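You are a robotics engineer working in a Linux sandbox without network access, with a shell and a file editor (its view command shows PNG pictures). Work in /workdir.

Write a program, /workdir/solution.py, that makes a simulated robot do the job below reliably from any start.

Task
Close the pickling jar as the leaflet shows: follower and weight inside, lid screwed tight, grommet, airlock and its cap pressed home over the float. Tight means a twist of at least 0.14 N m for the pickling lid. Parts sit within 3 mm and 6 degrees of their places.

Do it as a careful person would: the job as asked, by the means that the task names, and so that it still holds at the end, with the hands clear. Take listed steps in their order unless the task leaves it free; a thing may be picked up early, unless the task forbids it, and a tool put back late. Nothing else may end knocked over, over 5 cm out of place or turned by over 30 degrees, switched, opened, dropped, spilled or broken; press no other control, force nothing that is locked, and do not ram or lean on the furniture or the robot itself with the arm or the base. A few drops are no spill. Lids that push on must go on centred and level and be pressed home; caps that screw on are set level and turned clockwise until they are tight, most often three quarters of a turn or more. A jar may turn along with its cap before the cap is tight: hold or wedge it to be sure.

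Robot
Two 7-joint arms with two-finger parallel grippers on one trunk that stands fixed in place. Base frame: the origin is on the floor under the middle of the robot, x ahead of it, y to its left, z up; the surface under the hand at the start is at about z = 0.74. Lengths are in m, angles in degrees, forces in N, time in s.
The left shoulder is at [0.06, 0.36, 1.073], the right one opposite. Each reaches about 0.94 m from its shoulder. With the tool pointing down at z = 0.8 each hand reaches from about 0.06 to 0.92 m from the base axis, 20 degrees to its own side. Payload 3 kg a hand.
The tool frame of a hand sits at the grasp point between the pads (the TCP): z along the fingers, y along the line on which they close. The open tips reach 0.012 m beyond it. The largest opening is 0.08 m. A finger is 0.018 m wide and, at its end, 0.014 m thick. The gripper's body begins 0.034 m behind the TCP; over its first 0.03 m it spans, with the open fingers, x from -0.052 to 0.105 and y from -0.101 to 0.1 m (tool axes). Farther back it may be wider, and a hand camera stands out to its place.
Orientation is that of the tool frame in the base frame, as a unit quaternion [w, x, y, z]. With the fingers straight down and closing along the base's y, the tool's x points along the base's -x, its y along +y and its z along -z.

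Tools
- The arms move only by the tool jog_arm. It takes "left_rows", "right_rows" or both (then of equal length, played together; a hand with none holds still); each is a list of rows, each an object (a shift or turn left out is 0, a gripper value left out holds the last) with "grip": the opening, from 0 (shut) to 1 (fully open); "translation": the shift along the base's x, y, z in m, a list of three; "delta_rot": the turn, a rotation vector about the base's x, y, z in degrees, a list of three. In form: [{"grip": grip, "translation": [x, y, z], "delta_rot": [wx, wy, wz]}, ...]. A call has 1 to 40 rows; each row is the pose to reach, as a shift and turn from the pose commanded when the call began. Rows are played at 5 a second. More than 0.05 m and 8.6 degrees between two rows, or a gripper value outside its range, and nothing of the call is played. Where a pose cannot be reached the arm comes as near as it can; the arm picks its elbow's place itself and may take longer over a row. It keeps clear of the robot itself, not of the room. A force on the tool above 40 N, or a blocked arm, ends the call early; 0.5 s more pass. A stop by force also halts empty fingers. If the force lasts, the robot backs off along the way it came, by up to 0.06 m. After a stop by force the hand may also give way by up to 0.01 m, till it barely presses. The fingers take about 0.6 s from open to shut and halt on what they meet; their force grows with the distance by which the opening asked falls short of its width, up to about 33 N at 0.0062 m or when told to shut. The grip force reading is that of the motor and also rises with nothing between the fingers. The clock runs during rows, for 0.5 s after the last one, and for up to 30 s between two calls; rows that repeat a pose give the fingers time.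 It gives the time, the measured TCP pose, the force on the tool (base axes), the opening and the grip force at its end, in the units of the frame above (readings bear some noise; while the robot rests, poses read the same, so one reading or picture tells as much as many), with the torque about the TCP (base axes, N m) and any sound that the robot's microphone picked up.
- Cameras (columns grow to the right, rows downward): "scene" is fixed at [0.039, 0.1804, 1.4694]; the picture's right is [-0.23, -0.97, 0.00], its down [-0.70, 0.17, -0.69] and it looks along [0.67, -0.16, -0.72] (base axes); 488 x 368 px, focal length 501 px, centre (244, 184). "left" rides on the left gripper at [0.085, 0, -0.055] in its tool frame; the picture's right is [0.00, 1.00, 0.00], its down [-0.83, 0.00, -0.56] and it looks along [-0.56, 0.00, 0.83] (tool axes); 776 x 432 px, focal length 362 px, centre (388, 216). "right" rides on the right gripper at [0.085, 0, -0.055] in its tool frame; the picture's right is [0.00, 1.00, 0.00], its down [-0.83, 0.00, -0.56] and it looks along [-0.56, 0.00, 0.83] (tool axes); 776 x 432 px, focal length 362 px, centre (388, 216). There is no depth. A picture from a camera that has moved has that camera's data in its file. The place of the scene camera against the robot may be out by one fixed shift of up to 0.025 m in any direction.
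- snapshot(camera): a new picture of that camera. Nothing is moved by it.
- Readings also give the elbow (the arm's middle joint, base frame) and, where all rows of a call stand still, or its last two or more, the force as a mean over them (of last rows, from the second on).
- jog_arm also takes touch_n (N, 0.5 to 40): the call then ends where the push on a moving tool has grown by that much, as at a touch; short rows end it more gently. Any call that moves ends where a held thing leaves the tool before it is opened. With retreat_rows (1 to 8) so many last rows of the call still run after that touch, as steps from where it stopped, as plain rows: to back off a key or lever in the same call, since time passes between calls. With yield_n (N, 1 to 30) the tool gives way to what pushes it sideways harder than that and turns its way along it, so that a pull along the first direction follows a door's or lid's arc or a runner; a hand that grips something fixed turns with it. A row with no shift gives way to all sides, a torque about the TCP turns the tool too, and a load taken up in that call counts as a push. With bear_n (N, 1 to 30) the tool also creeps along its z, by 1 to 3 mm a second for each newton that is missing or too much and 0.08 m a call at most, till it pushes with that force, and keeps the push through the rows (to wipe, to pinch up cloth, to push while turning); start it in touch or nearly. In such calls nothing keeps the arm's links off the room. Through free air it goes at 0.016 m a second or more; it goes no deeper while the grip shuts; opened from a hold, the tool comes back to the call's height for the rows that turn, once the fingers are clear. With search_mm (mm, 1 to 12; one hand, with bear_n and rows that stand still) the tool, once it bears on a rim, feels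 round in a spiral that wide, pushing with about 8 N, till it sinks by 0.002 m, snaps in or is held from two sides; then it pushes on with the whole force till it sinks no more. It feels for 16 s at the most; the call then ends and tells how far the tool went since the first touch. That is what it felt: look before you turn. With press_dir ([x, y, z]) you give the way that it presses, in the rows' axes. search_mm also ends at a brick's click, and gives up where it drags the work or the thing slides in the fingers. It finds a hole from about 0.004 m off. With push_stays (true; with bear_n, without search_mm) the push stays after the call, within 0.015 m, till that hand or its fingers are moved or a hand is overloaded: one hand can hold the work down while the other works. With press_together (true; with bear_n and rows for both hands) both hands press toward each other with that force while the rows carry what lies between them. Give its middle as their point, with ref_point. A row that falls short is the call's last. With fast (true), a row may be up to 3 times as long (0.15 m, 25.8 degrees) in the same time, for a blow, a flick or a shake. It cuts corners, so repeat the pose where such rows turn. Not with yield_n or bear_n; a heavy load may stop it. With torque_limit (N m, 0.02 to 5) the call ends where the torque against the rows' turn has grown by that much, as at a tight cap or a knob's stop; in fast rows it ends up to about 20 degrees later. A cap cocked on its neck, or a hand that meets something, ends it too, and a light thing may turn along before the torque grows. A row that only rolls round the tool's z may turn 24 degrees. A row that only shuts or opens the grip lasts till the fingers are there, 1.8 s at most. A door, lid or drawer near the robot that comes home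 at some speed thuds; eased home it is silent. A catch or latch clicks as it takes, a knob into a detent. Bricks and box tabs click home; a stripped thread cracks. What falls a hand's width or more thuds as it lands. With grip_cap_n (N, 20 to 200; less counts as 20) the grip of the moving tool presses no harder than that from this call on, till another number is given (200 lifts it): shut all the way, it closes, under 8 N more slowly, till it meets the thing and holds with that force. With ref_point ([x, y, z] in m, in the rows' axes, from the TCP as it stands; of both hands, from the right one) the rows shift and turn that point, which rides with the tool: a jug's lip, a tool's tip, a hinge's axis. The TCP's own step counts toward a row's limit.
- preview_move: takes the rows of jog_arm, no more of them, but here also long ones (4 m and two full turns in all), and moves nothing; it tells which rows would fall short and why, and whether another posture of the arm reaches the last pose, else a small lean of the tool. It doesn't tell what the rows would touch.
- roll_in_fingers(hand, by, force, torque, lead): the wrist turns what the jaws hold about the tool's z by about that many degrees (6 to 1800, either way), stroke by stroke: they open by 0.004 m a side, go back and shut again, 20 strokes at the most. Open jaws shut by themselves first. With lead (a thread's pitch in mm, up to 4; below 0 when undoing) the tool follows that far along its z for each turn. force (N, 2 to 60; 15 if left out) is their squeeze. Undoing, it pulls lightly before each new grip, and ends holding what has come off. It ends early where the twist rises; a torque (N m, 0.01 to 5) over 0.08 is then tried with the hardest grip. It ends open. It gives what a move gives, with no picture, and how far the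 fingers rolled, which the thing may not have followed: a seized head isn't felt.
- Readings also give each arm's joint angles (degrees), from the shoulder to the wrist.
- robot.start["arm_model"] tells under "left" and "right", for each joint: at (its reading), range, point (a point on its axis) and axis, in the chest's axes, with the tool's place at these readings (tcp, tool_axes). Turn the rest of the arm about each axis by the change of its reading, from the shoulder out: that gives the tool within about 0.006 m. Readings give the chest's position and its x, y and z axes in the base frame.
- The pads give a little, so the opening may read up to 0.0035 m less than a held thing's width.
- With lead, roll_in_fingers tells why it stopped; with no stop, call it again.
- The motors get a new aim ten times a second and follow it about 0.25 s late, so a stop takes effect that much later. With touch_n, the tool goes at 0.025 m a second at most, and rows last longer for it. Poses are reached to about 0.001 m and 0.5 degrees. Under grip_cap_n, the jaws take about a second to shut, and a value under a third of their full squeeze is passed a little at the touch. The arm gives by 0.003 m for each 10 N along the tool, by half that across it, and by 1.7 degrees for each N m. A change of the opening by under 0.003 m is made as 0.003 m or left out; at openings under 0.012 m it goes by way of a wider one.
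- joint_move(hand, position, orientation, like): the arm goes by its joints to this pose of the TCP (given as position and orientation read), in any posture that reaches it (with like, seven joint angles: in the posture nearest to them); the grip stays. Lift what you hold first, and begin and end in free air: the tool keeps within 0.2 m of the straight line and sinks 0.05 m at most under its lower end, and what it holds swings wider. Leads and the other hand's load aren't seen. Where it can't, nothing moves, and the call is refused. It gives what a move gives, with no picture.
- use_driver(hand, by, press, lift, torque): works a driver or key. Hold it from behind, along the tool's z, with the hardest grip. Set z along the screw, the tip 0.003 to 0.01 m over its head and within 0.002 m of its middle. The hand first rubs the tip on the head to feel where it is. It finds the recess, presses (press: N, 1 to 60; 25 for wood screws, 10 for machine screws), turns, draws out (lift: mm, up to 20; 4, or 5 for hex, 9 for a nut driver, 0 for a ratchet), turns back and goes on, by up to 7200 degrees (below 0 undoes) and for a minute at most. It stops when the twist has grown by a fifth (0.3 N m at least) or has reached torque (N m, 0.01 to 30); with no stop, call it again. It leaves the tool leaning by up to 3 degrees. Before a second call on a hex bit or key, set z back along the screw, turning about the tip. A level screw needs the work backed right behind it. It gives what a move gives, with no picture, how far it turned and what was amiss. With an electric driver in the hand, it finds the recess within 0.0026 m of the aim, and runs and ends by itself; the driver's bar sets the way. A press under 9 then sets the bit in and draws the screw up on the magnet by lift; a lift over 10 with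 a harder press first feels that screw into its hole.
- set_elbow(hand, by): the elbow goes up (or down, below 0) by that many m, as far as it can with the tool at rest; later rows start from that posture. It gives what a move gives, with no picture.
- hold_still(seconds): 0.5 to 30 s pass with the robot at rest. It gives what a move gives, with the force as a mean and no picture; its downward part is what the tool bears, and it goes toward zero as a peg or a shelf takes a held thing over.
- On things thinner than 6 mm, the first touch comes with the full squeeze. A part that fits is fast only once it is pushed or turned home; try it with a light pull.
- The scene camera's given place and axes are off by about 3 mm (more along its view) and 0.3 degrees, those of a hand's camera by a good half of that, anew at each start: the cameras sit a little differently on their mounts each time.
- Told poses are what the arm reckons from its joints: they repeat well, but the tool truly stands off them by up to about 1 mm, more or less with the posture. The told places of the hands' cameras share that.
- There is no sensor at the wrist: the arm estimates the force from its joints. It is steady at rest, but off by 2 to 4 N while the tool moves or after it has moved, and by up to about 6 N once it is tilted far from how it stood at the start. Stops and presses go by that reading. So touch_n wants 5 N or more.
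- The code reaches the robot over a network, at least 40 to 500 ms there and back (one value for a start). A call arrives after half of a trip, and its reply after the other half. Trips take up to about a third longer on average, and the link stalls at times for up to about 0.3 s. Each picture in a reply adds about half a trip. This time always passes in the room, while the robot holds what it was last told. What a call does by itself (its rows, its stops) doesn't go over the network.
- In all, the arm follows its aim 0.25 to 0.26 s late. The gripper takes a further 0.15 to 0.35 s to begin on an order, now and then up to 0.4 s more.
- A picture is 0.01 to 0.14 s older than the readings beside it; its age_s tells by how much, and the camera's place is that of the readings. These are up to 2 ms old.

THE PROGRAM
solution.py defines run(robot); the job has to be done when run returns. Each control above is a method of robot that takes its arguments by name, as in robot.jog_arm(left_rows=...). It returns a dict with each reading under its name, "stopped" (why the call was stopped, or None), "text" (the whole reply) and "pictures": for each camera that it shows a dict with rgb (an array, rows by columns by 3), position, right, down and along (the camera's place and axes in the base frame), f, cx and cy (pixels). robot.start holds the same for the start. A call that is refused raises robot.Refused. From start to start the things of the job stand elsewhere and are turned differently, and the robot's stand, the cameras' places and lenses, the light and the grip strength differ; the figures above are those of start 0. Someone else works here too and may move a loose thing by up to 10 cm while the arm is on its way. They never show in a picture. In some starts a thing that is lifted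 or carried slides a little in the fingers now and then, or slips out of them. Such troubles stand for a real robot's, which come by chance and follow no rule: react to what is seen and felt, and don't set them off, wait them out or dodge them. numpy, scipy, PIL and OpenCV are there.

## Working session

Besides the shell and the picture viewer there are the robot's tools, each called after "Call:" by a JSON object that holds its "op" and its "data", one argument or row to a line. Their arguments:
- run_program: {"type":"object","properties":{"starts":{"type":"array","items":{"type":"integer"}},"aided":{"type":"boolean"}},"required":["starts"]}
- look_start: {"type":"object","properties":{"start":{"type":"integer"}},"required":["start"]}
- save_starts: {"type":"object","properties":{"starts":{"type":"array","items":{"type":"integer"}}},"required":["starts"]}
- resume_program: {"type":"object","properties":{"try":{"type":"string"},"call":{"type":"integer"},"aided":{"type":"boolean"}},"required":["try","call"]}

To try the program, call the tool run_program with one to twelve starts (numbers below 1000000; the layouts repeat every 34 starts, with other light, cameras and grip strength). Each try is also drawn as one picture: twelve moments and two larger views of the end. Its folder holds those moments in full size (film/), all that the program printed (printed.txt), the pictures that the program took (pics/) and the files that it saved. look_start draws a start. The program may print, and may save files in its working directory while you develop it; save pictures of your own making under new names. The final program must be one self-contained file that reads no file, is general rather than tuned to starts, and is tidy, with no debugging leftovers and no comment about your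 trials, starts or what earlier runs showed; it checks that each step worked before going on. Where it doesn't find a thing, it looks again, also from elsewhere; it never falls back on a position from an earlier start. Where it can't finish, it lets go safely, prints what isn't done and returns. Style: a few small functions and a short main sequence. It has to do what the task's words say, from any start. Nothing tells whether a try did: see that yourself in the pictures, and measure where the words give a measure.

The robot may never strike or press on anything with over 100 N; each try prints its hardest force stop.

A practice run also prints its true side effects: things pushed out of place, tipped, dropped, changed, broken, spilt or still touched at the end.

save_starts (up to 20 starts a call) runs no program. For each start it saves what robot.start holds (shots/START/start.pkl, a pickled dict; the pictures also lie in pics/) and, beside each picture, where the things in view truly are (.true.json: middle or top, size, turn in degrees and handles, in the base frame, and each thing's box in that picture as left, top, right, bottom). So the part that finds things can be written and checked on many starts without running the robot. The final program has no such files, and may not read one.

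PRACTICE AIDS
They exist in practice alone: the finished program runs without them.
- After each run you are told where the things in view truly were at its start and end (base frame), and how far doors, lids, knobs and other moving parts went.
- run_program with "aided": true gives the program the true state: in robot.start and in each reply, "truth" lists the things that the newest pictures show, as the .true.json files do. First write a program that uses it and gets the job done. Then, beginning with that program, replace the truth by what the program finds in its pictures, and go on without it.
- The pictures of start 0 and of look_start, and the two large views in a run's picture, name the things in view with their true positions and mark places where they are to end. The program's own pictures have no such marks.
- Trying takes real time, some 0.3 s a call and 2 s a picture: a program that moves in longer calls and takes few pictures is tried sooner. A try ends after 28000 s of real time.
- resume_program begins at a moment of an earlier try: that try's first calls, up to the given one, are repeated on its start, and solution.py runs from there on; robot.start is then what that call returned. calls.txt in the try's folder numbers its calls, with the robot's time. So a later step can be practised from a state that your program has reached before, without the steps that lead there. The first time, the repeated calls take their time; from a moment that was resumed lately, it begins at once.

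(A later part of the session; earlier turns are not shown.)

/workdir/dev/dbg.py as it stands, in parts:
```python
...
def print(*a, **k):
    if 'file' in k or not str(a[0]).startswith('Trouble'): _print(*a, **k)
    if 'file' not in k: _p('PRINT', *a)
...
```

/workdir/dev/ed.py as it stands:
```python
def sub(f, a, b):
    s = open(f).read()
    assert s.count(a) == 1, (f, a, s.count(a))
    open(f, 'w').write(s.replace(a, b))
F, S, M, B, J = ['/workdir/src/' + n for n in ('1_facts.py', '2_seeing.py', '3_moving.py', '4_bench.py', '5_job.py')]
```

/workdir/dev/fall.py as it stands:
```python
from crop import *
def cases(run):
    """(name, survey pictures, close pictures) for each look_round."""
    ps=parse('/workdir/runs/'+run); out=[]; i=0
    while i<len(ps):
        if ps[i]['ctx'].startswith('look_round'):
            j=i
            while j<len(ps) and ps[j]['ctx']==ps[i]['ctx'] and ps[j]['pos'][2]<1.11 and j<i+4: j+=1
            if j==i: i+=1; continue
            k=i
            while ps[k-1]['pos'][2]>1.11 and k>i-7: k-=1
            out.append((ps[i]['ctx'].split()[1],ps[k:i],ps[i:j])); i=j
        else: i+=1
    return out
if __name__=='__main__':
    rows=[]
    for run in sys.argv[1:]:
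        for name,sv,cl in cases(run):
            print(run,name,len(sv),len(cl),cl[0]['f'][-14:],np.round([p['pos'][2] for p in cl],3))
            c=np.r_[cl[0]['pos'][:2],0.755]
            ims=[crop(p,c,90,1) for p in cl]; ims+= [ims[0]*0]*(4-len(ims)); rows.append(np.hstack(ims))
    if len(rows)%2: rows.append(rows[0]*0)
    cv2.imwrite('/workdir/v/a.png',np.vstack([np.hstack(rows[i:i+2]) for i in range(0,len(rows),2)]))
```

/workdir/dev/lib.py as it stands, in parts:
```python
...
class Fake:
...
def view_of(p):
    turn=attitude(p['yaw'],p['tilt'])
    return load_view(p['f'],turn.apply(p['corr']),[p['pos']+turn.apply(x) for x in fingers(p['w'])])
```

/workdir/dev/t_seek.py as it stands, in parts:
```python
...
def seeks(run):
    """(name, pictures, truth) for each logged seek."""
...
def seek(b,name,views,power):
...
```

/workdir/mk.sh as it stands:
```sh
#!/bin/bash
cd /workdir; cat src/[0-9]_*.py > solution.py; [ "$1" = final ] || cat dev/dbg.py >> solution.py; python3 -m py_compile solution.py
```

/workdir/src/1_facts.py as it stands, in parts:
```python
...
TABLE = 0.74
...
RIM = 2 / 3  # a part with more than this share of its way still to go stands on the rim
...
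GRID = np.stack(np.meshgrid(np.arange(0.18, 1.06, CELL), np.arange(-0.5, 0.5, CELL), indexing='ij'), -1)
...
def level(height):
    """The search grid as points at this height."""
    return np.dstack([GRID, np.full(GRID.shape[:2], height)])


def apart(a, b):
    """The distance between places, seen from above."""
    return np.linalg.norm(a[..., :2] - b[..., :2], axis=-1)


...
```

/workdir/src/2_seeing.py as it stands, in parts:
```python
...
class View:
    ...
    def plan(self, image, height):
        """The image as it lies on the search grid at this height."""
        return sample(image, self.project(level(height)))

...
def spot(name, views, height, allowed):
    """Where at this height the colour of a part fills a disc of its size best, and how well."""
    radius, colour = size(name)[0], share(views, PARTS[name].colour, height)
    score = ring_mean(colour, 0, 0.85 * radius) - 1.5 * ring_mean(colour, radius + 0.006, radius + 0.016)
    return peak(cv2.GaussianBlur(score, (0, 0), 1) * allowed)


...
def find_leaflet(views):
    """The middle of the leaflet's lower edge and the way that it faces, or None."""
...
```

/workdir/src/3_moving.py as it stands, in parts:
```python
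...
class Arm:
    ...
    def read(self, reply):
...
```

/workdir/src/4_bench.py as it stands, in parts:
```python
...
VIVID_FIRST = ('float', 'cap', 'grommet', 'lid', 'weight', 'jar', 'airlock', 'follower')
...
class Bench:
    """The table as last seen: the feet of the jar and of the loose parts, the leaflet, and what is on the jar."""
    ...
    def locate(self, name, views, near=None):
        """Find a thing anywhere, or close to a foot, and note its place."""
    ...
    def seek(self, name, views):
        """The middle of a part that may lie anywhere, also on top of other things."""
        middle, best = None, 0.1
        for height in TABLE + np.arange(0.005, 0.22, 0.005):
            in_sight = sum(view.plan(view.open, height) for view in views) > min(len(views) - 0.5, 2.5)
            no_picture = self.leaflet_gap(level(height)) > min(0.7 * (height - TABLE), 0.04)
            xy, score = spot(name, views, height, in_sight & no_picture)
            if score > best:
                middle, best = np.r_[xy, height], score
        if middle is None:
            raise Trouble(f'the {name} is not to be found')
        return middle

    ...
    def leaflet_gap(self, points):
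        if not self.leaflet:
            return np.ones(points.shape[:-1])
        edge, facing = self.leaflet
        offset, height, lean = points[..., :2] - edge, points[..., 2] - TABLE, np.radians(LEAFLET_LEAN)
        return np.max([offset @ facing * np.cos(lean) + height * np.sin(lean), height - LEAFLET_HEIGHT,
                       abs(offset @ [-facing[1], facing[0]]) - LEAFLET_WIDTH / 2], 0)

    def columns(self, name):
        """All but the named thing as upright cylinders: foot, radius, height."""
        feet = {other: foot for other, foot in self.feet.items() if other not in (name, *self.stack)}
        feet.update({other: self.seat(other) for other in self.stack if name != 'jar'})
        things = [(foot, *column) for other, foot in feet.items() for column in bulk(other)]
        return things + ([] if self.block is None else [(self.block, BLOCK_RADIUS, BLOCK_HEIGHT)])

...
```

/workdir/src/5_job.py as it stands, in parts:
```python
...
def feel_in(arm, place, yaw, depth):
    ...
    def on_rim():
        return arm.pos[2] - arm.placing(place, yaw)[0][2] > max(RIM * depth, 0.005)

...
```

```bash
cd /workdir; PYTHONPATH=dev python3 - <<'E'
from ed import *
sub(B,'''        middle, best = None, 0.1
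        for height in TABLE + np.arange(0.005, 0.22, 0.005):
            in_sight = sum(view.plan(view.open, height) for view in views) > min(len(views) - 0.5, 2.5)
            no_picture = self.leaflet_gap(level(height)) > min(0.7 * (height - TABLE), 0.04)
            xy, score = spot(name, views, height, in_sight & no_picture)
''','''        middle, best = None, 0.1
        propped = np.any([apart(GRID, base) < radius for base, radius, _ in self.columns(name)], 0)
        for height in TABLE + np.arange(0.005, 0.22, 0.005):
            in_sight = sum(view.plan(view.open, height) for view in views) > min(len(views) - 0.5, 2.5)
            no_picture = self.leaflet_gap(level(height)) > min(0.7 * (height - TABLE), 0.04)
            xy, score = spot(name, views, height, in_sight & no_picture & (propped | (height < TABLE + 0.042)))
''')
sub(J,"> max(RIM * depth, 0.005)","> (RIM * depth or 0.01)")
E
cd dev; cat > t_seek2.py <<'E'
exec(open('t_seek.py').read().split('def seek(b')[0])
for run in sys.argv[1:]:
    for name,far,pics,sv,truth,tilt in seeks(run):
        if tilt!='90' or not far: continue
        b=Bench(Fake(0)); views=[view_of(p) for p in pics]; b.leaflet=find_leaflet(views)
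        for n in VIVID_FIRST:
            if n!=name: b.locate(n,views)
        print(run,name,np.int32((b.seek(name,views)-truth)*1000),flush=True); break
E
timeout 500 python3 t_seek2.py 052_start74 048_start0; cd ..; ./mk.sh; awk 'length>120{print FILENAME": "FNR}' src/*.py
```

```text
052_start74 cap [0 0 4]
048_start0 cap [ 0  1 -1]
```

Call:
{"op": "run_program", "data": {
  "starts": [136,137,138,140,141,143,145,146,148,150,151,163]
}}

```text
start 136: the program ran to its end; ended at 1218 s after 595 calls; force stops 0; side effects: none; picture: runs/053_start136/film.png
truly, at the start (base frame, m): pickling jar middle [0.406, 0.051, 0.81], turned 76.0 degrees; pickle follower middle [0.862, -0.045, 0.755], turned 150.0 degrees; pickling weight middle [0.674, -0.09, 0.749], turned 67.0 degrees; airlock float middle [0.612, -0.1, 0.755], turned 87.0 degrees; pickling lid middle [0.571, -0.025, 0.751], turned 78.0 degrees; rubber grommet middle [0.714, -0.03, 0.749], turned 114.0 degrees; airlock middle [0.456, -0.107, 0.777], turned 148.0 degrees; airlock cap middle [0.583, 0.069, 0.746], turned -121.0 degrees; pickling jar leaflet middle [0.636, -0.288, 0.873], turned -179.0 degrees; drying block middle [0.456, -0.107, 0.75], turned 148.0 degrees
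truly, at the end (base frame, m): pickling jar middle [0.409, 0.061, 0.81], turned 45.0 degrees; pickle follower middle [0.408, 0.06, 0.863], turned -131.0 degrees; pickling weight middle [0.409, 0.06, 0.861], turned 148.0 degrees; airlock float middle [0.41, 0.06, 0.929], turned -176.0 degrees; pickling lid middle [0.409, 0.061, 0.878], turned -62.0 degrees; rubber grommet middle [0.409, 0.061, 0.89], turned -132.0 degrees; airlock middle [0.409, 0.061, 0.916], turned -104.0 degrees; airlock cap middle [0.409, 0.061, 0.946], turned -21.0 degrees
The jar is closed.

start 137: the program ran to its end; ended at 822 s after 440 calls; force stops 0; side effects: none; picture: runs/053_start137/film.png
truly, at the start (base frame, m): pickling jar middle [0.626, -0.103, 0.81], turned 179.0 degrees; pickle follower middle [0.692, 0.026, 0.755], turned -126.0 degrees; pickling weight middle [0.761, -0.144, 0.749], turned -145.0 degrees; airlock float middle [0.536, 0.013, 0.755], turned 77.0 degrees; pickling lid middle [0.79, 0.02, 0.751], turned -125.0 degrees; rubber grommet middle [0.48, -0.019, 0.749], turned 6.0 degrees; airlock middle [0.484, -0.136, 0.777], turned -176.0 degrees; airlock cap middle [0.393, -0.058, 0.746], turned 66.0 degrees; pickling jar leaflet middle [0.645, -0.384, 0.873], turned -173.0 degrees
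truly, at the end (base frame, m): pickling jar middle [0.635, -0.094, 0.81], turned 148.0 degrees; pickle follower middle [0.634, -0.093, 0.863], turned 147.0 degrees; pickling weight middle [0.634, -0.093, 0.861], turned -88.0 degrees; airlock float middle [0.635, -0.093, 0.929], turned -162.0 degrees; pickling lid middle [0.635, -0.094, 0.878], turned 91.0 degrees; rubber grommet middle [0.635, -0.094, 0.89], turned 83.0 degrees; airlock middle [0.635, -0.094, 0.916], turned -90.0 degrees; airlock cap middle [0.635, -0.094, 0.946], turned 137.0 degrees
The jar is closed.

start 138: the program ran to its end; ended at 963 s after 496 calls; force stops 0; side effects: none; picture: runs/053_start138/film.png
truly, at the start (base frame, m): pickling jar middle [0.567, 0.052, 0.81], turned -50.0 degrees; pickle follower middle [0.579, 0.193, 0.755], turned -114.0 degrees; pickling weight middle [0.794, 0.053, 0.749], turned -122.0 degrees; airlock float middle [0.425, -0.018, 0.755], turned 121.0 degrees; pickling lid middle [0.688, 0.12, 0.751], turned -109.0 degrees; rubber grommet middle [0.799, 0.223, 0.749], turned 53.0 degrees; airlock middle [0.446, 0.052, 0.777], turned 163.0 degrees; airlock cap middle [0.479, 0.218, 0.746], turned -165.0 degrees; pickling jar leaflet middle [0.639, -0.216, 0.873], turned 164.0 degrees; drying block middle [0.446, 0.052, 0.75], turned 163.0 degrees
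truly, at the end (base frame, m): pickling jar middle [0.574, 0.051, 0.81], turned -62.0 degrees; pickle follower middle [0.574, 0.052, 0.863], turned 172.0 degrees; pickling weight middle [0.574, 0.053, 0.861], turned 88.0 degrees; airlock float middle [0.575, 0.052, 0.929], turned 102.0 degrees; pickling lid middle [0.574, 0.051, 0.878], turned -56.0 degrees; rubber grommet middle [0.574, 0.051, 0.89], turned -53.0 degrees; airlock middle [0.574, 0.051, 0.916], turned 81.0 degrees; airlock cap middle [0.574, 0.051, 0.946], turned 95.0 degrees
The jar is closed.

start 140: the program ran to its end; ended at 868 s after 468 calls; force stops 0; side effects: none; picture: runs/053_start140/film.png
truly, at the start (base frame, m): pickling jar middle [0.624, -0.118, 0.81], turned -159.0 degrees; pickle follower middle [0.802, 0.013, 0.755], turned 24.0 degrees; pickling weight middle [0.471, 0.002, 0.749], turned -87.0 degrees; airlock float middle [0.701, -0.005, 0.755], turned 147.0 degrees; pickling lid middle [0.575, 0.02, 0.751], turned 54.0 degrees; rubber grommet middle [0.409, -0.058, 0.749], turned 46.0 degrees; airlock middle [0.506, -0.079, 0.777], turned -156.0 degrees; airlock cap middle [0.452, 0.092, 0.746], turned -37.0 degrees; pickling jar leaflet middle [0.688, -0.369, 0.873], turned -172.0 degrees; drying block middle [0.506, -0.079, 0.75], turned -156.0 degrees
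truly, at the end (base frame, m): pickling jar middle [0.643, -0.125, 0.81], turned 132.0 degrees; pickle follower middle [0.642, -0.124, 0.863], turned -143.0 degrees; airlock float middle [0.642, -0.125, 0.929], turned 100.0 degrees; pickling lid middle [0.643, -0.125, 0.878], turned 109.0 degrees; rubber grommet middle [0.643, -0.125, 0.89], turned -34.0 degrees; airlock middle [0.643, -0.125, 0.916], turned 119.0 degrees; airlock cap middle [0.643, -0.125, 0.946], turned -133.0 degrees
The jar is closed.

start 141: the program ran to its end; ended at 872 s after 436 calls; force stops 0; side effects: none; picture: runs/053_start141/film.png
truly, at the start (base frame, m): pickling jar middle [0.555, -0.202, 0.81], turned -120.0 degrees; pickle follower middle [0.482, -0.065, 0.755], turned -101.0 degrees; pickling weight middle [0.725, -0.183, 0.749], turned -85.0 degrees; airlock float middle [0.542, -0.023, 0.755], turned -121.0 degrees; pickling lid middle [0.379, 0.049, 0.751], turned 121.0 degrees; rubber grommet middle [0.61, -0.095, 0.749], turned -141.0 degrees; airlock middle [0.432, -0.183, 0.777], turned 156.0 degrees; airlock cap middle [0.299, -0.122, 0.746], turned 63.0 degrees; pickling jar leaflet middle [0.513, -0.435, 0.873], turned -178.0 degrees; drying block middle [0.432, -0.183, 0.75], turned 156.0 degrees
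truly, at the end (base frame, m): pickling jar middle [0.573, -0.191, 0.81], turned 171.0 degrees; pickle follower middle [0.574, -0.19, 0.863], turned -161.0 degrees; pickling weight middle [0.574, -0.189, 0.861], turned -98.0 degrees; airlock float middle [0.574, -0.191, 0.929], turned 140.0 degrees; pickling lid middle [0.573, -0.191, 0.878], turned -72.0 degrees; rubber grommet middle [0.573, -0.191, 0.89], turned 164.0 degrees; airlock middle [0.573, -0.191, 0.916], turned 64.0 degrees; airlock cap middle [0.573, -0.191, 0.946], turned -11.0 degrees
The jar is closed.

start 143: the program ran to its end; ended at 826 s after 404 calls; force stops 0; side effects: none; picture: runs/053_start143/film.png
truly, at the start (base frame, m): pickling jar middle [0.52, 0.155, 0.81], turned -144.0 degrees; pickle follower middle [0.454, -0.11, 0.755], turned -134.0 degrees; pickling weight middle [0.706, -0.021, 0.749], turned -45.0 degrees; airlock float middle [0.574, -0.064, 0.755], turned 65.0 degrees; pickling lid middle [0.712, 0.088, 0.751], turned 30.0 degrees; rubber grommet middle [0.389, 0.076, 0.749], turned 146.0 degrees; airlock middle [0.509, 0.025, 0.777], turned -170.0 degrees; airlock cap middle [0.307, 0.115, 0.746], turned -8.0 degrees; pickling jar leaflet middle [0.492, -0.271, 0.873], turned 179.0 degrees; drying block middle [0.509, 0.025, 0.75], turned -170.0 degrees
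truly, at the end (base frame, m): pickling jar middle [0.524, 0.155, 0.81], turned -161.0 degrees; pickle follower middle [0.524, 0.155, 0.863], turned 55.0 degrees; pickling weight middle [0.524, 0.155, 0.861], turned 49.0 degrees; airlock float middle [0.524, 0.155, 0.929], turned -9.0 degrees; pickling lid middle [0.524, 0.155, 0.878], turned 106.0 degrees; rubber grommet middle [0.524, 0.155, 0.89], turned 44.0 degrees; airlock middle [0.524, 0.155, 0.916], turned 131.0 degrees; airlock cap middle [0.524, 0.155, 0.947], turned -76.0 degrees
The jar is closed.

start 145: the program ran to its end; ended at 944 s after 499 calls; force stops 0; side effects: none; picture: runs/053_start145/film.png
truly, at the start (base frame, m): pickling jar middle [0.51, 0.069, 0.81], turned 100.0 degrees; pickle follower middle [0.616, 0.004, 0.755], turned -174.0 degrees; pickling weight middle [0.798, -0.023, 0.749], turned -159.0 degrees; airlock float middle [0.588, -0.074, 0.755], turned 157.0 degrees; pickling lid middle [0.703, 0.076, 0.751], turned 128.0 degrees; rubber grommet middle [0.393, 0.079, 0.749], turned -80.0 degrees; airlock middle [0.447, -0.038, 0.777], turned 180.0 degrees; airlock cap middle [0.454, 0.168, 0.746], turned -31.0 degrees; pickling jar leaflet middle [0.634, -0.257, 0.873], turned 165.0 degrees; drying block middle [0.447, -0.038, 0.75], turned 180.0 degrees
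truly, at the end (base frame, m): pickling jar middle [0.514, 0.067, 0.81], turned 87.0 degrees; pickle follower middle [0.515, 0.068, 0.863], turned -61.0 degrees; pickling weight middle [0.515, 0.068, 0.861], turned -65.0 degrees; airlock float middle [0.514, 0.068, 0.929], turned 172.0 degrees; pickling lid middle [0.514, 0.067, 0.878], turned -164.0 degrees; rubber grommet middle [0.514, 0.067, 0.89], turned 66.0 degrees; airlock middle [0.514, 0.067, 0.916], turned -87.0 degrees; airlock cap middle [0.514, 0.067, 0.946], turned 131.0 degrees
The jar is closed.

start 146: the program ran to its end; ended at 1101 s after 478 calls; force stops 0; side effects: none; picture: runs/053_start146/film.png
truly, at the start (base frame, m): pickling jar middle [0.78, -0.111, 0.81], turned -99.0 degrees; pickle follower middle [0.839, 0.078, 0.755], turned -164.0 degrees; pickling weight middle [0.634, -0.152, 0.749], turned 164.0 degrees; airlock float middle [0.501, -0.187, 0.755], turned -167.0 degrees; pickling lid middle [0.702, 0.071, 0.751], turned 31.0 degrees; rubber grommet middle [0.491, -0.022, 0.749], turned 59.0 degrees; airlock middle [0.548, -0.112, 0.777], turned 147.0 degrees; airlock cap middle [0.678, -0.074, 0.746], turned -16.0 degrees; pickling jar leaflet middle [0.725, -0.374, 0.873], turned 178.0 degrees; drying block middle [0.548, -0.112, 0.75], turned 147.0 degrees
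truly, at the end (base frame, m): pickling jar middle [0.791, -0.103, 0.81], turned -125.0 degrees; pickle follower middle [0.789, -0.103, 0.863], turned -55.0 degrees; pickling weight middle [0.79, -0.103, 0.861], turned -110.0 degrees; airlock float middle [0.791, -0.102, 0.929], turned -79.0 degrees; pickling lid middle [0.791, -0.103, 0.878], turned -101.0 degrees; rubber grommet middle [0.791, -0.103, 0.89], turned 87.0 degrees; airlock middle [0.791, -0.103, 0.916], turned -130.0 degrees; airlock cap middle [0.791, -0.103, 0.946], turned 72.0 degrees
The jar is closed.

start 148: the program ran to its end; ended at 768 s after 441 calls; force stops 0; side effects: none; picture: runs/053_start148/film.png
truly, at the start (base frame, m): pickling jar middle [0.576, 0.038, 0.81], turned -23.0 degrees; pickle follower middle [0.794, 0.122, 0.755], turned 36.0 degrees; pickling weight middle [0.696, 0.145, 0.749], turned -87.0 degrees; airlock float middle [0.394, 0.039, 0.755], turned -43.0 degrees; pickling lid middle [0.735, -0.082, 0.751], turned -18.0 degrees; rubber grommet middle [0.406, -0.111, 0.749], turned -19.0 degrees; airlock middle [0.407, -0.043, 0.777], turned -169.0 degrees; airlock cap middle [0.522, 0.193, 0.746], turned 36.0 degrees; pickling jar leaflet middle [0.649, -0.271, 0.873], turned -171.0 degrees; drying block middle [0.407, -0.043, 0.75], turned -169.0 degrees
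truly, at the end (base frame, m): pickling jar middle [0.582, 0.062, 0.81], turned -94.0 degrees; pickle follower middle [0.582, 0.064, 0.863], turned -137.0 degrees; pickling weight middle [0.581, 0.064, 0.861], turned 91.0 degrees; airlock float middle [0.582, 0.061, 0.929], turned 8.0 degrees; pickling lid middle [0.582, 0.062, 0.878], turned 159.0 degrees; rubber grommet middle [0.582, 0.062, 0.89], turned 171.0 degrees; airlock middle [0.582, 0.062, 0.916], turned -79.0 degrees; airlock cap middle [0.582, 0.062, 0.946], turned 88.0 degrees
The jar is closed.

start 150: the program ran to its end; ended at 849 s after 456 calls; force stops 0; side effects: none; picture: runs/053_start150/film.png
truly, at the start (base frame, m): pickling jar middle [0.449, 0.049, 0.81], turned 173.0 degrees; pickle follower middle [0.725, -0.044, 0.755], turned -89.0 degrees; pickling weight middle [0.705, 0.092, 0.749], turned 171.0 degrees; airlock float middle [0.783, 0.099, 0.755], turned -83.0 degrees; pickling lid middle [0.622, 0.093, 0.751], turned 49.0 degrees; rubber grommet middle [0.351, 0.05, 0.749], turned 61.0 degrees; airlock middle [0.445, -0.092, 0.777], turned -164.0 degrees; airlock cap middle [0.6, -0.019, 0.746], turned -120.0 degrees; pickling jar leaflet middle [0.57, -0.291, 0.873], turned -174.0 degrees; drying block middle [0.445, -0.092, 0.75], turned -164.0 degrees
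truly, at the end (base frame, m): pickling jar middle [0.455, 0.045, 0.81], turned 158.0 degrees; pickle follower middle [0.455, 0.046, 0.863], turned 10.0 degrees; airlock float middle [0.454, 0.045, 0.929], turned 168.0 degrees; pickling lid middle [0.455, 0.045, 0.878], turned 111.0 degrees; rubber grommet middle [0.455, 0.045, 0.89], turned -58.0 degrees; airlock middle [0.455, 0.045, 0.916], turned 117.0 degrees; airlock cap middle [0.455, 0.045, 0.946], turned -15.0 degrees
The jar is closed.

start 151: the program ran to its end; ended at 751 s after 414 calls; force stops 0; side effects: none; picture: runs/053_start151/film.png
truly, at the start (base frame, m): pickling jar middle [0.644, 0.006, 0.81], turned -78.0 degrees; pickle follower middle [0.687, 0.142, 0.755], turned -142.0 degrees; pickling weight middle [0.741, -0.018, 0.749], turned -172.0 degrees; airlock float middle [0.422, 0.027, 0.755], turned 4.0 degrees; pickling lid middle [0.793, 0.111, 0.751], turned 14.0 degrees; rubber grommet middle [0.484, 0.065, 0.749], turned 59.0 degrees; airlock middle [0.534, -0.061, 0.777], turned -149.0 degrees; airlock cap middle [0.517, 0.135, 0.746], turned 99.0 degrees; pickling jar leaflet middle [0.635, -0.272, 0.873], turned -171.0 degrees; drying block middle [0.534, -0.061, 0.75], turned -149.0 degrees
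truly, at the end (base frame, m): pickling jar middle [0.652, 0.004, 0.81], turned -90.0 degrees; pickle follower middle [0.651, 0.004, 0.863], turned 136.0 degrees; pickling weight middle [0.65, 0.004, 0.861], turned -161.0 degrees; airlock float middle [0.652, 0.006, 0.929], turned -74.0 degrees; pickling lid middle [0.652, 0.004, 0.878], turned 71.0 degrees; rubber grommet middle [0.652, 0.004, 0.89], turned -25.0 degrees; airlock middle [0.652, 0.004, 0.916], turned 104.0 degrees; airlock cap middle [0.652, 0.004, 0.946], turned 4.0 degrees
The jar is closed.

start 163: the program ran to its end; ended at 1557 s after 699 calls; force stops 0; side effects: none; picture: runs/053_start163/film.png
truly, at the start (base frame, m): pickling jar middle [0.572, -0.12, 0.81], turned 165.0 degrees; pickle follower middle [0.717, -0.084, 0.755], turned 120.0 degrees; pickling weight middle [0.546, 0.08, 0.749], turned 70.0 degrees; airlock float middle [0.548, 0.156, 0.755], turned -18.0 degrees; pickling lid middle [0.813, 0.006, 0.751], turned -67.0 degrees; rubber grommet middle [0.637, 0.063, 0.749], turned -155.0 degrees; airlock middle [0.423, 0.006, 0.777], turned -153.0 degrees; airlock cap middle [0.645, -0.001, 0.746], turned 130.0 degrees; pickling jar leaflet middle [0.616, -0.333, 0.873], turned 170.0 degrees; drying block middle [0.423, 0.006, 0.75], turned -153.0 degrees
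truly, at the end (base frame, m): pickling jar middle [0.587, -0.126, 0.81], turned 109.0 degrees; pickle follower middle [0.587, -0.126, 0.863], turned 125.0 degrees; airlock float middle [0.587, -0.126, 0.929], turned -128.0 degrees; pickling lid middle [0.587, -0.126, 0.878], turned -103.0 degrees; rubber grommet middle [0.587, -0.126, 0.89], turned -21.0 degrees; airlock middle [0.587, -0.126, 0.916], turned 119.0 degrees; airlock cap middle [0.587, -0.126, 0.946], turned 80.0 degrees
The jar is closed.
```

```bash
cd /workdir && ls && cat dev/sum.sh && dev/sum.sh 053 2>&1 | head -150
```

```text
__pycache__
dev
mk.sh
pics
runs
shots
solution.py
src
src_040
src_048
src_049
src_old
start0
v
#!/bin/bash
for r in runs/$1_*; do echo "$r: $(grep -h '^!!' $r/log.txt | cut -c12-70 | uniq -c | tr -s ' ' | tr '\n' ';')"; echo "   heard: $(grep -oE '^#[0-9]+|heard: (snap|pop|thud|click|crack)[a-z, ]{0,6}' $r/log.txt | grep -B1 heard | grep -v '^--' | tr '\n' ' ' | sed 's/heard: //g') | twists $(grep -h '  twist' $r/log.txt | awk '{printf "%s ", $2}') | searches $(grep -c search_mm $r/log.txt)"; grep -h "hardest" $r/log.txt | tail -1 | grep -oE "hardest.*"; done
runs/053_start136:  1 take the grommet slipped out of the fingers;
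   heard: #449 snap #501 snap #583 snap  | twists 0.02 -0.01 0.05 0.03 0.02 0.07 0.11 0.26 0.42  | searches 2
runs/053_start137: 
   heard: #294 snap #346 snap #428 snap  | twists -0.03 0.16 0.14 0.18 0.24 0.32  | searches 2
runs/053_start138:  1 line_up the grommet is no longer in the fingers;
   heard: #352 snap #404 snap #484 snap  | twists 0.02 0.09 -0.03 0.11 0.22 0.31  | searches 2
runs/053_start140: 
   heard: #321 snap #373 snap #456 snap  | twists 0.00 -0.02 0.04 0.04 0.05 0.21 0.19 0.12 0.26 0.24  | searches 0
runs/053_start141: 
   heard: #290 snap #343 snap #424 snap  | twists -0.02 0.05 -0.07 0.07 0.05 0.15 0.20 0.28 0.32 0.29  | searches 1
runs/053_start143: 
   heard: #262 snap #312 snap #392 snap  | twists 0.02 -0.03 0.14 0.28 0.24  | searches 1
runs/053_start145:  1 take the grommet slipped out of the fingers;
   heard: #356 snap #407 snap #487 snap  | twists 0.02 0.07 0.07 0.07 0.12 0.45  | searches 1
runs/053_start146:  1 take the weight is not where it was;
   heard: #332 snap #384 snap #466 snap  | twists -0.01 0.02 -0.04 0.09 0.11 0.25 0.40  | searches 1
runs/053_start148: 
   heard: #296 snap #349 snap #429 snap  | twists -0.03 -0.05 -0.03 -0.03 0.01 0.08 0.15 0.21 0.23 0.20 0.25  | searches 2
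runs/053_start150: 
   heard: #312 snap #363 snap #444 snap  | twists 0.13 0.17 0.34  | searches 2
runs/053_start151: 
   heard: #268 snap #320 snap #402 snap  | twists 0.04 -0.04 0.00 0.07 0.02 0.08 0.25 0.34  | searches 1
runs/053_start163:  1 take the weight is not where it was; 1 line_up the grommet is no longer in the fingers; 1 take the grommet slipped out of the fingers;
   heard: #554 snap #605 snap #687 snap  | twists 0.01 -0.02 0.05 0.07 0.02 0.03 0.23 0.08 0.28 0.43  | searches 1
```

```bash
cd /workdir && cp -r src src_053 && wc -l src/* && cat src/1_facts.py src/2_*.py
```

```text
  103 src/1_facts.py
  198 src/2_seeing.py
  192 src/3_moving.py
  243 src/4_bench.py
  366 src/5_job.py
 1102 total
"""Close the pickling jar: follower, weight, lid, grommet, airlock, float and cap, in the leaflet's order."""
import copy
from collections import namedtuple
from functools import cache
from itertools import product

import cv2
import numpy as np
from scipy.optimize import minimize
from scipy.spatial.transform import Rotation as Rot

TABLE = 0.74
TRAVEL = 1.03
UP = np.array([0.0, 0.0, 1.0])

# Every part is a solid of revolution; lengths in this table are in mm.
# profile: its (radius, height) corners. colour: ranges of hue, saturation and brightness against the table.
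# grip: its width, and the height at which it is held. base: the part that it is lined up with.
# mouth, seat: the height of its foot over the table as it begins to go in, and when it is in place.
Part = namedtuple('Part', 'profile colour grip base mouth seat')
PARTS = dict(
    jar=Part([(0, 0), (42, 2), (42, 89), (40.5, 93), (38.4, 96.6), (33, 101.5), (27, 105.5), (27.05, 140),
              (23.65, 140), (23.65, 108), (0, 108)],
             ((20, 52), (0.13, 9), (-9, 9)), (57.5, 131), None, 0, 0),
    follower=Part([(0, 0), (21, 0), (21.85, 3.2), (6, 3.2), (6, 28.5), (4.5, 30), (0, 30)],
                  ((-180, 180), (0, 0.06), (0.05, 9)), (12, 26), 'jar', 140, 108),
    weight=Part([(6.7, 0), (19, 0), (21, 2), (21, 16), (19, 18), (8.7, 18), (6.7, 16)],
                ((172, 195), (0.13, 9), (-9, 9)), (42, 16), 'follower', 140, 111.3),
    lid=Part([(27.5, 0), (30.7, 0), (30, 16.3), (12.2, 16.3), (12, 22.1), (8.7, 22.1), (8, 13), (27.5, 13)],
             ((152, 174), (0.13, 9), (-9, 0.1)), (62, 12), 'jar', 140, 127),
    grommet=Part([(4.5, 0), (7, 0), (8, 1), (8, 8), (13.05, 8), (13.05, 17), (12, 18), (6, 18), (4.5, 16.5)],
                 ((-52, -22), (0.42, 9), (-9, 9)), (26, 16), 'lid', 149, 141),
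    airlock=Part([(0, 0), (4.5, 0), (4.5, 16.2), (17, 16.2), (17, 66), (14.5, 66), (14.5, 19), (4, 19), (4, 57),
                  (3, 58), (0, 58)],
                 ((115, 170), (0.045, 0.22), (0, 9)), (34, 54), 'grommet', 159, 143),
    float=Part([(7.8, 0), (10.08, 0), (10.08, 29), (9, 30), (0, 30), (0, 28), (7.8, 28)],
               ((-100, -65), (0.45, 9), (-9, 9)), (20, 28), 'airlock', 209, 174),
    cap=Part([(17.8, 0), (20.5, 0), (20.5, 11.5), (19.5, 12.5), (0, 12.5), (0, 9), (17.8, 9)],
             ((-18, 12), (0.45, 9), (-9, 9)), (41, 11), 'airlock', 209, 200))
ORDER = list(PARTS)
# The angles from upright at which a fallen part comes to rest.
LEANS = dict(follower=[123], weight=[90], lid=[90, 180], grommet=[54, 90, 180], airlock=[90], float=[90, 180],
             cap=[90, 180])
PUSH_FITS = ['grommet', 'airlock', 'cap']
PITCH = 0.0042  # of the lid's thread
RIM = 2 / 3  # a part with more than this share of its way still to go stands on the rim
BLOCK_RADIUS, BLOCK_HEIGHT, BLOCK_FLOOR = 0.043, 0.02, 0.004  # the block that the airlock stands in
LEAFLET_WIDTH, LEAFLET_HEIGHT, LEAFLET_LEAN = 0.42, 0.265, 30
TABLE_COLOUR = ((55, 85), (0.17, 0.34), (-9, 9))
PAPER_COLOUR = ((-180, 180), (0, 0.08), (-0.1, 9))

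# The stretch of table that is searched, as a grid of cells.
CELL = 0.003
GRID = np.stack(np.meshgrid(np.arange(0.18, 1.06, CELL), np.arange(-0.5, 0.5, CELL), indexing='ij'), -1)


class Trouble(Exception):
    """A step did not work."""


class Refusal(Trouble):
    """The robot did not take an order."""


def size(name):
    """A part's radius and height in m."""
    return np.max(PARTS[name].profile, 0) / 1000


def bulk(name):
    """The radius and height of upright cylinders that together enclose a part."""
    return dict(jar=[(0.042, 0.1), (0.028, 0.14)], lid=[(0.0307, 0.0163), (0.0122, 0.0221)]).get(name, [size(name)])


def underside(name, lean):
    """How far a part reaches below its foot when it leans by this angle."""
    return np.max(np.array(PARTS[name].profile) @ [abs(np.sin(np.radians(lean))), -np.cos(np.radians(lean))]) / 1000


def entry(name):
    """How far a part goes in, from the mouth to its seat."""
    return (PARTS[name].mouth - PARTS[name].seat) / 1000


def resting(name, xy):
    """The foot of a loose thing at this place on the table."""
    return np.array([*xy[:2], TABLE + (BLOCK_FLOOR if name == 'airlock' else 0)])


def level(height):
    """The search grid as points at this height."""
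    return np.dstack([GRID, np.full(GRID.shape[:2], height)])


def apart(a, b):
    """The distance between places, seen from above."""
    return np.linalg.norm(a[..., :2] - b[..., :2], axis=-1)


def unit(vector):
    return vector / np.linalg.norm(vector)


# ---------------------------------------------------------------- seeing

def sample(image, pixels):
    """The image's values at an array of (column, row) places; zero outside it."""
    flat = np.float32(pixels).reshape(-1, pixels.shape[-2], 2)
    return cv2.remap(image, flat, None, cv2.INTER_LINEAR).reshape(*pixels.shape[:-1], *image.shape[2:])


class View:
    """A hand camera's picture, with its colours and edges."""

    def __init__(self, picture, correction, hidden):
        self.eye = np.array(picture['position'], float) + correction
        self.axes = np.array([picture[key] for key in ('right', 'down', 'along')], float).T
        self.focal, self.centre = picture['f'], np.array([picture['cx'], picture['cy']]) - 0.5
        rgb = cv2.GaussianBlur(np.float32(picture['rgb']), (0, 0), 0.7)
        lab = cv2.cvtColor(rgb / 255, cv2.COLOR_RGB2Lab)
        gx, gy = (cv2.Scharr(lab, -1, dx, 1 - dx, scale=1 / 32) for dx in (1, 0))
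        self.gradients = np.dstack([(gx * gx).sum(2), (gx * gy).sum(2), (gy * gy).sum(2)])
        # The purple table serves as the reference for white balance and brightness.
        r, g, b = np.moveaxis(np.log(rgb + 8), -1, 0)
        tones = np.dstack([r - g, b - g, (r + g + b) / 3])
        purple = r + b - 2 * g > 0.17
        table = np.median(tones[purple], 0) if purple.mean() > 0.03 else np.array([0.1, 0.21, 4.8])
        u, v, self.light = np.moveaxis(tones - table + [0.09, 0.23, 0], -1, 0)
        self.hue, self.saturation = np.degrees(np.arctan2(v, u)), np.hypot(u, v)
        self.open = np.ones(g.shape, np.float32)
        for points in hidden:
            cv2.fillConvexPoly(self.open, self.hull(points), 0)

    def project(self, points):
        local = (points - self.eye) @ self.axes
        return self.centre + self.focal * local[..., :2] / np.maximum(local[..., 2:], 1e-3)

    def hull(self, points):
        return cv2.convexHull(np.int32(self.project(points).round()))

    def mask(self, colour):
        (h0, h1), (s0, s1), (l0, l1) = colour
        return self.open * (((self.hue - h0) % 360 <= h1 - h0) & (s0 <= self.saturation) & (self.saturation <= s1)
                            & (l0 <= self.light) & (self.light <= l1))

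    def plan(self, image, height):
        """The image as it lies on the search grid at this height."""
        return sample(image, self.project(level(height)))

    def edges(self, points, tangents):
        """How clearly an edge runs through each point along its tangent."""
        at = self.project(points)
        way = self.project(points + 1e-4 * tangents) - at
        u, v = np.moveaxis(way / (np.linalg.norm(way, axis=-1, keepdims=True) + 1e-9), -1, 0)
        xx, xy, yy = np.moveaxis(sample(self.gradients, at), -1, 0)
        across = np.maximum(v * v * xx - 2 * u * v * xy + u * u * yy, 0)
        return np.log1p(across / (1 + 4 * np.maximum(xx + yy - across, 0))) / 2


def share(views, colour, height):
    """Per grid cell at this height: the share of the views that show this colour there."""
    seen = sum(view.plan(view.open, height) for view in views)
    return sum(view.plan(view.mask(colour), height) for view in views) / np.maximum(seen, 1)


def peak(score):
    return GRID[np.unravel_index(score.argmax(), score.shape)], score.max()


def zone_mean(image, zone):
    return cv2.filter2D(image, -1, np.float32(zone) / zone.sum(), borderType=cv2.BORDER_CONSTANT)


def ring_mean(image, inner, outer):
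    k = np.arange(-int(outer / CELL) - 1, int(outer / CELL) + 2) * CELL
    radius = np.hypot(k, k[:, None])
    return zone_mean(image, (inner <= radius) & (radius <= outer))


def spot(name, views, height, allowed):
    """Where at this height the colour of a part fills a disc of its size best, and how well."""
    radius, colour = size(name)[0], share(views, PARTS[name].colour, height)
    score = ring_mean(colour, 0, 0.85 * radius) - 1.5 * ring_mean(colour, radius + 0.006, radius + 0.016)
    return peak(cv2.GaussianBlur(score, (0, 0), 1) * allowed)


def find_table(views):
    """Per grid cell: how far it lies inside the table's edge."""
    bare = cv2.erode(np.uint8(share(views, TABLE_COLOUR, TABLE) > 0.5), np.ones((5, 5)))
    patches, _ = cv2.findContours(bare, cv2.RETR_EXTERNAL, cv2.CHAIN_APPROX_SIMPLE)
    if not patches:
        raise Trouble('the table is not to be seen')
    top = cv2.fillConvexPoly(np.zeros_like(bare), cv2.convexHull(max(patches, key=cv2.contourArea)), 1)
    return cv2.distanceTransform(np.pad(top, 1), cv2.DIST_L2, 3)[1:-1, 1:-1] * CELL


def find_leaflet(views):
    """The middle of the leaflet's lower edge and the way that it faces, or None."""
    paper, table = share(views, PAPER_COLOUR, TABLE), share(views, TABLE_COLOUR, TABLE)
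    k = np.arange(-85, 86) * CELL
    leaflet, best = None, 0.3
    for angle in np.radians(np.arange(0, 360, 2)):
        ahead = k[:, None] * np.cos(angle) + k * np.sin(angle)
        aside = abs(k[:, None] * np.sin(angle) - k * np.cos(angle)) - LEAFLET_WIDTH / 2
        strip = abs(ahead + 0.012) < 0.012
        zones = (paper, strip & (aside < 0)), (table, (abs(ahead - 0.012) < 0.012) & (aside < 0)), \
            (table + 0.2, strip & (abs(aside - 0.015) < 0.015))
        score = np.prod([zone_mean(image, zone) for image, zone in zones], 0)
        if score.max() > best:
            edge, best = peak(score)
            leaflet = edge, np.array([np.cos(angle), np.sin(angle)])
    return leaflet


def outline(stack, eye):
    """Points on the edges that eye sees of a stack of parts, given as names and heights in mm, and their tangents."""
    profiles = [(np.array(PARTS[name].profile) + [0, height]) / 1000 for name, height in stack]
    points, tangents, solid = [], [], np.zeros((2200, 500), np.uint8)
    for corners in profiles:
        cv2.fillPoly(solid, [np.int32(corners * 1e4)], 1)
        for (r0, z0), (r, z), (r1, z1) in zip(np.roll(corners, 1, 0), corners, np.roll(corners, -1, 0)):
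            edge_on = abs(eye[2] - z) < 0.25 * np.hypot(*eye[:2]) and r < 0.95 * corners[:, 0].max()
            if r > 0 and not edge_on and abs(np.angle(complex(r1 - r, z1 - z) / complex(r - r0, z - z0))) > 0.7:
                a = np.linspace(0, 2 * np.pi, int(30 + 2500 * r), endpoint=False)
                points.append(np.c_[r * np.cos(a), r * np.sin(a), np.full(len(a), z)])
                tangents.append(np.c_[-np.sin(a), np.cos(a), np.zeros(len(a))])
            grazing = (r - (r1 - r) / (z1 - z) * (z - eye[2])) / np.hypot(*eye[:2]) if z1 > z + 0.003 else 2
            for a in np.arctan2(eye[1], eye[0]) + np.arccos(grazing) * np.array([1, -1]) if abs(grazing) < 1 else ():
                low, high = np.array([[r * np.cos(a), r * np.sin(a), z], [r1 * np.cos(a), r1 * np.sin(a), z1]])
                points.append(np.linspace(low, high, int((z1 - z) / 0.002) + 2)[1:-1])
                tangents.append(np.tile(unit(high - low), (len(points[-1]), 1)))
    points, tangents = np.vstack(points), np.vstack(tangents)
    rays = (eye - points) / np.linalg.norm(eye - points, axis=1, keepdims=True)
    x, y, z = np.moveaxis(points[:, None] + rays[:, None] * np.arange(0.001, 0.2, 0.001)[:, None], -1, 0)
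    seen = ~sample(cv2.erode(solid, np.ones((5, 5))), np.dstack([np.hypot(x, y), z]) * 1e4).any(1)
    return np.array([points[seen], tangents[seen]])


Match = namedtuple('Match', 'foot turn clarity colour extent')


def match(name, views, foot, spread, turn=Rot.identity(), squeeze=1.0, load=()):
    """Fit a part's edges to the views, searching by spread along its x, y, z (mm) and about its y (degrees)."""
    spread, pivot = np.array(spread, float), UP * PARTS[name].grip[1] / 1000
    pixel = 1000 * min(np.linalg.norm(view.eye - foot - pivot) / view.focal for view in views)
    steps, oval = np.array([1.5 * pixel, 1.5 * pixel, 2.5 * pixel, 3]), np.array([squeeze ** -0.3, squeeze, 1])

    def poses(shifts):
        turns = turn * Rot.from_euler('y', shifts[:, 3:], degrees=True)
        return foot + turn.apply(shifts[:, :3] / 1000 + pivot) - turns.apply(pivot), turns

    def outlines(shift):
        feet, turns = poses(shift[None])
        return [oval * outline([(name, 0), *load], turns[0].inv().apply(view.eye - feet[0]) / oval) for view in views]

    def scores(shifts):
        feet, turns = poses(shifts)
        axes = turns.inv().as_matrix()
        return np.mean([view.edges(feet[:, None] + points @ axes, tangents @ axes).mean(1)
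                        for view, (points, tangents) in zip(views, shapes)], 0)

    shapes = outlines(np.zeros(4))
    grid = np.stack(np.meshgrid(*[np.arange(-n, n + 1) for n in spread // steps]), -1).reshape(-1, 4) * steps
    rough = np.concatenate([scores(grid[i:i + 1000]) for i in range(0, len(grid), 1000)])
    best, free = grid[rough.argmax()], np.diag(steps)[spread > 0]
    shapes = outlines(best)
    simplex = np.vstack([np.zeros(len(free)), 0.6 * np.eye(len(free))])
    fine = minimize(lambda x: -scores((best + x @ free)[None])[0], simplex[0], method='Nelder-Mead',
                    options=dict(initial_simplex=simplex, xatol=0.02, fatol=1e-3))
    feet, turns = poses((best + fine.x @ free)[None])
    colours = [coloured(name, view, feet[0] + turns[0].apply(points)) for view, (points, _) in zip(views, shapes)]
    extent = sum(len(np.unique((points - UP * 0.001) // 0.004, axis=0)) for points, _ in shapes)
    return Match(feet[0], turns[0], -fine.fun, np.mean(colours), extent)


def clearest(fits, margin=0.0):
    """The clearest of several fits; the others have to beat the first by the margin."""
    fits = list(fits)
    return max(fits, key=lambda fit: fit.clarity + margin * (fit is fits[0]))


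def match_fallen(name, views, middle, last_axis):
    """Of all ways in which a part can stand or lie round this point, the one that explains the most edges."""
    radii, heights = np.transpose(PARTS[name].profile)
    heart, fits = UP * np.average(heights, weights=radii) / 1000, []
    for lean in [0, *LEANS[name]]:
        for heading in range(0, 360 if lean % 180 else 1, 15):
            turn = Rot.from_euler('yz', [lean, heading], degrees=True)
            spread = (7, 5, 7, 0) if lean % 180 else (5, 5, heights.max() / 2 + 3, 0)
            if turn.apply(UP)[:2] @ last_axis[:2] > -0.6:  # left on edge, it doesn't turn about by itself
                fits.append(match(name, views, middle - turn.apply(heart), spread, turn))
    chance = 0.45 * clearest(fits).clarity
    return max(fits, key=lambda fit: (fit.clarity - chance) * fit.extent)


def coloured(name, view, points):
    """The share of the picture round these points that has the part's colour."""
    inside = cv2.fillConvexPoly(np.zeros_like(view.open), view.hull(points), 1)
    return (inside * view.mask(PARTS[name].colour)).sum() / max((inside * view.open).sum(), 1)
```

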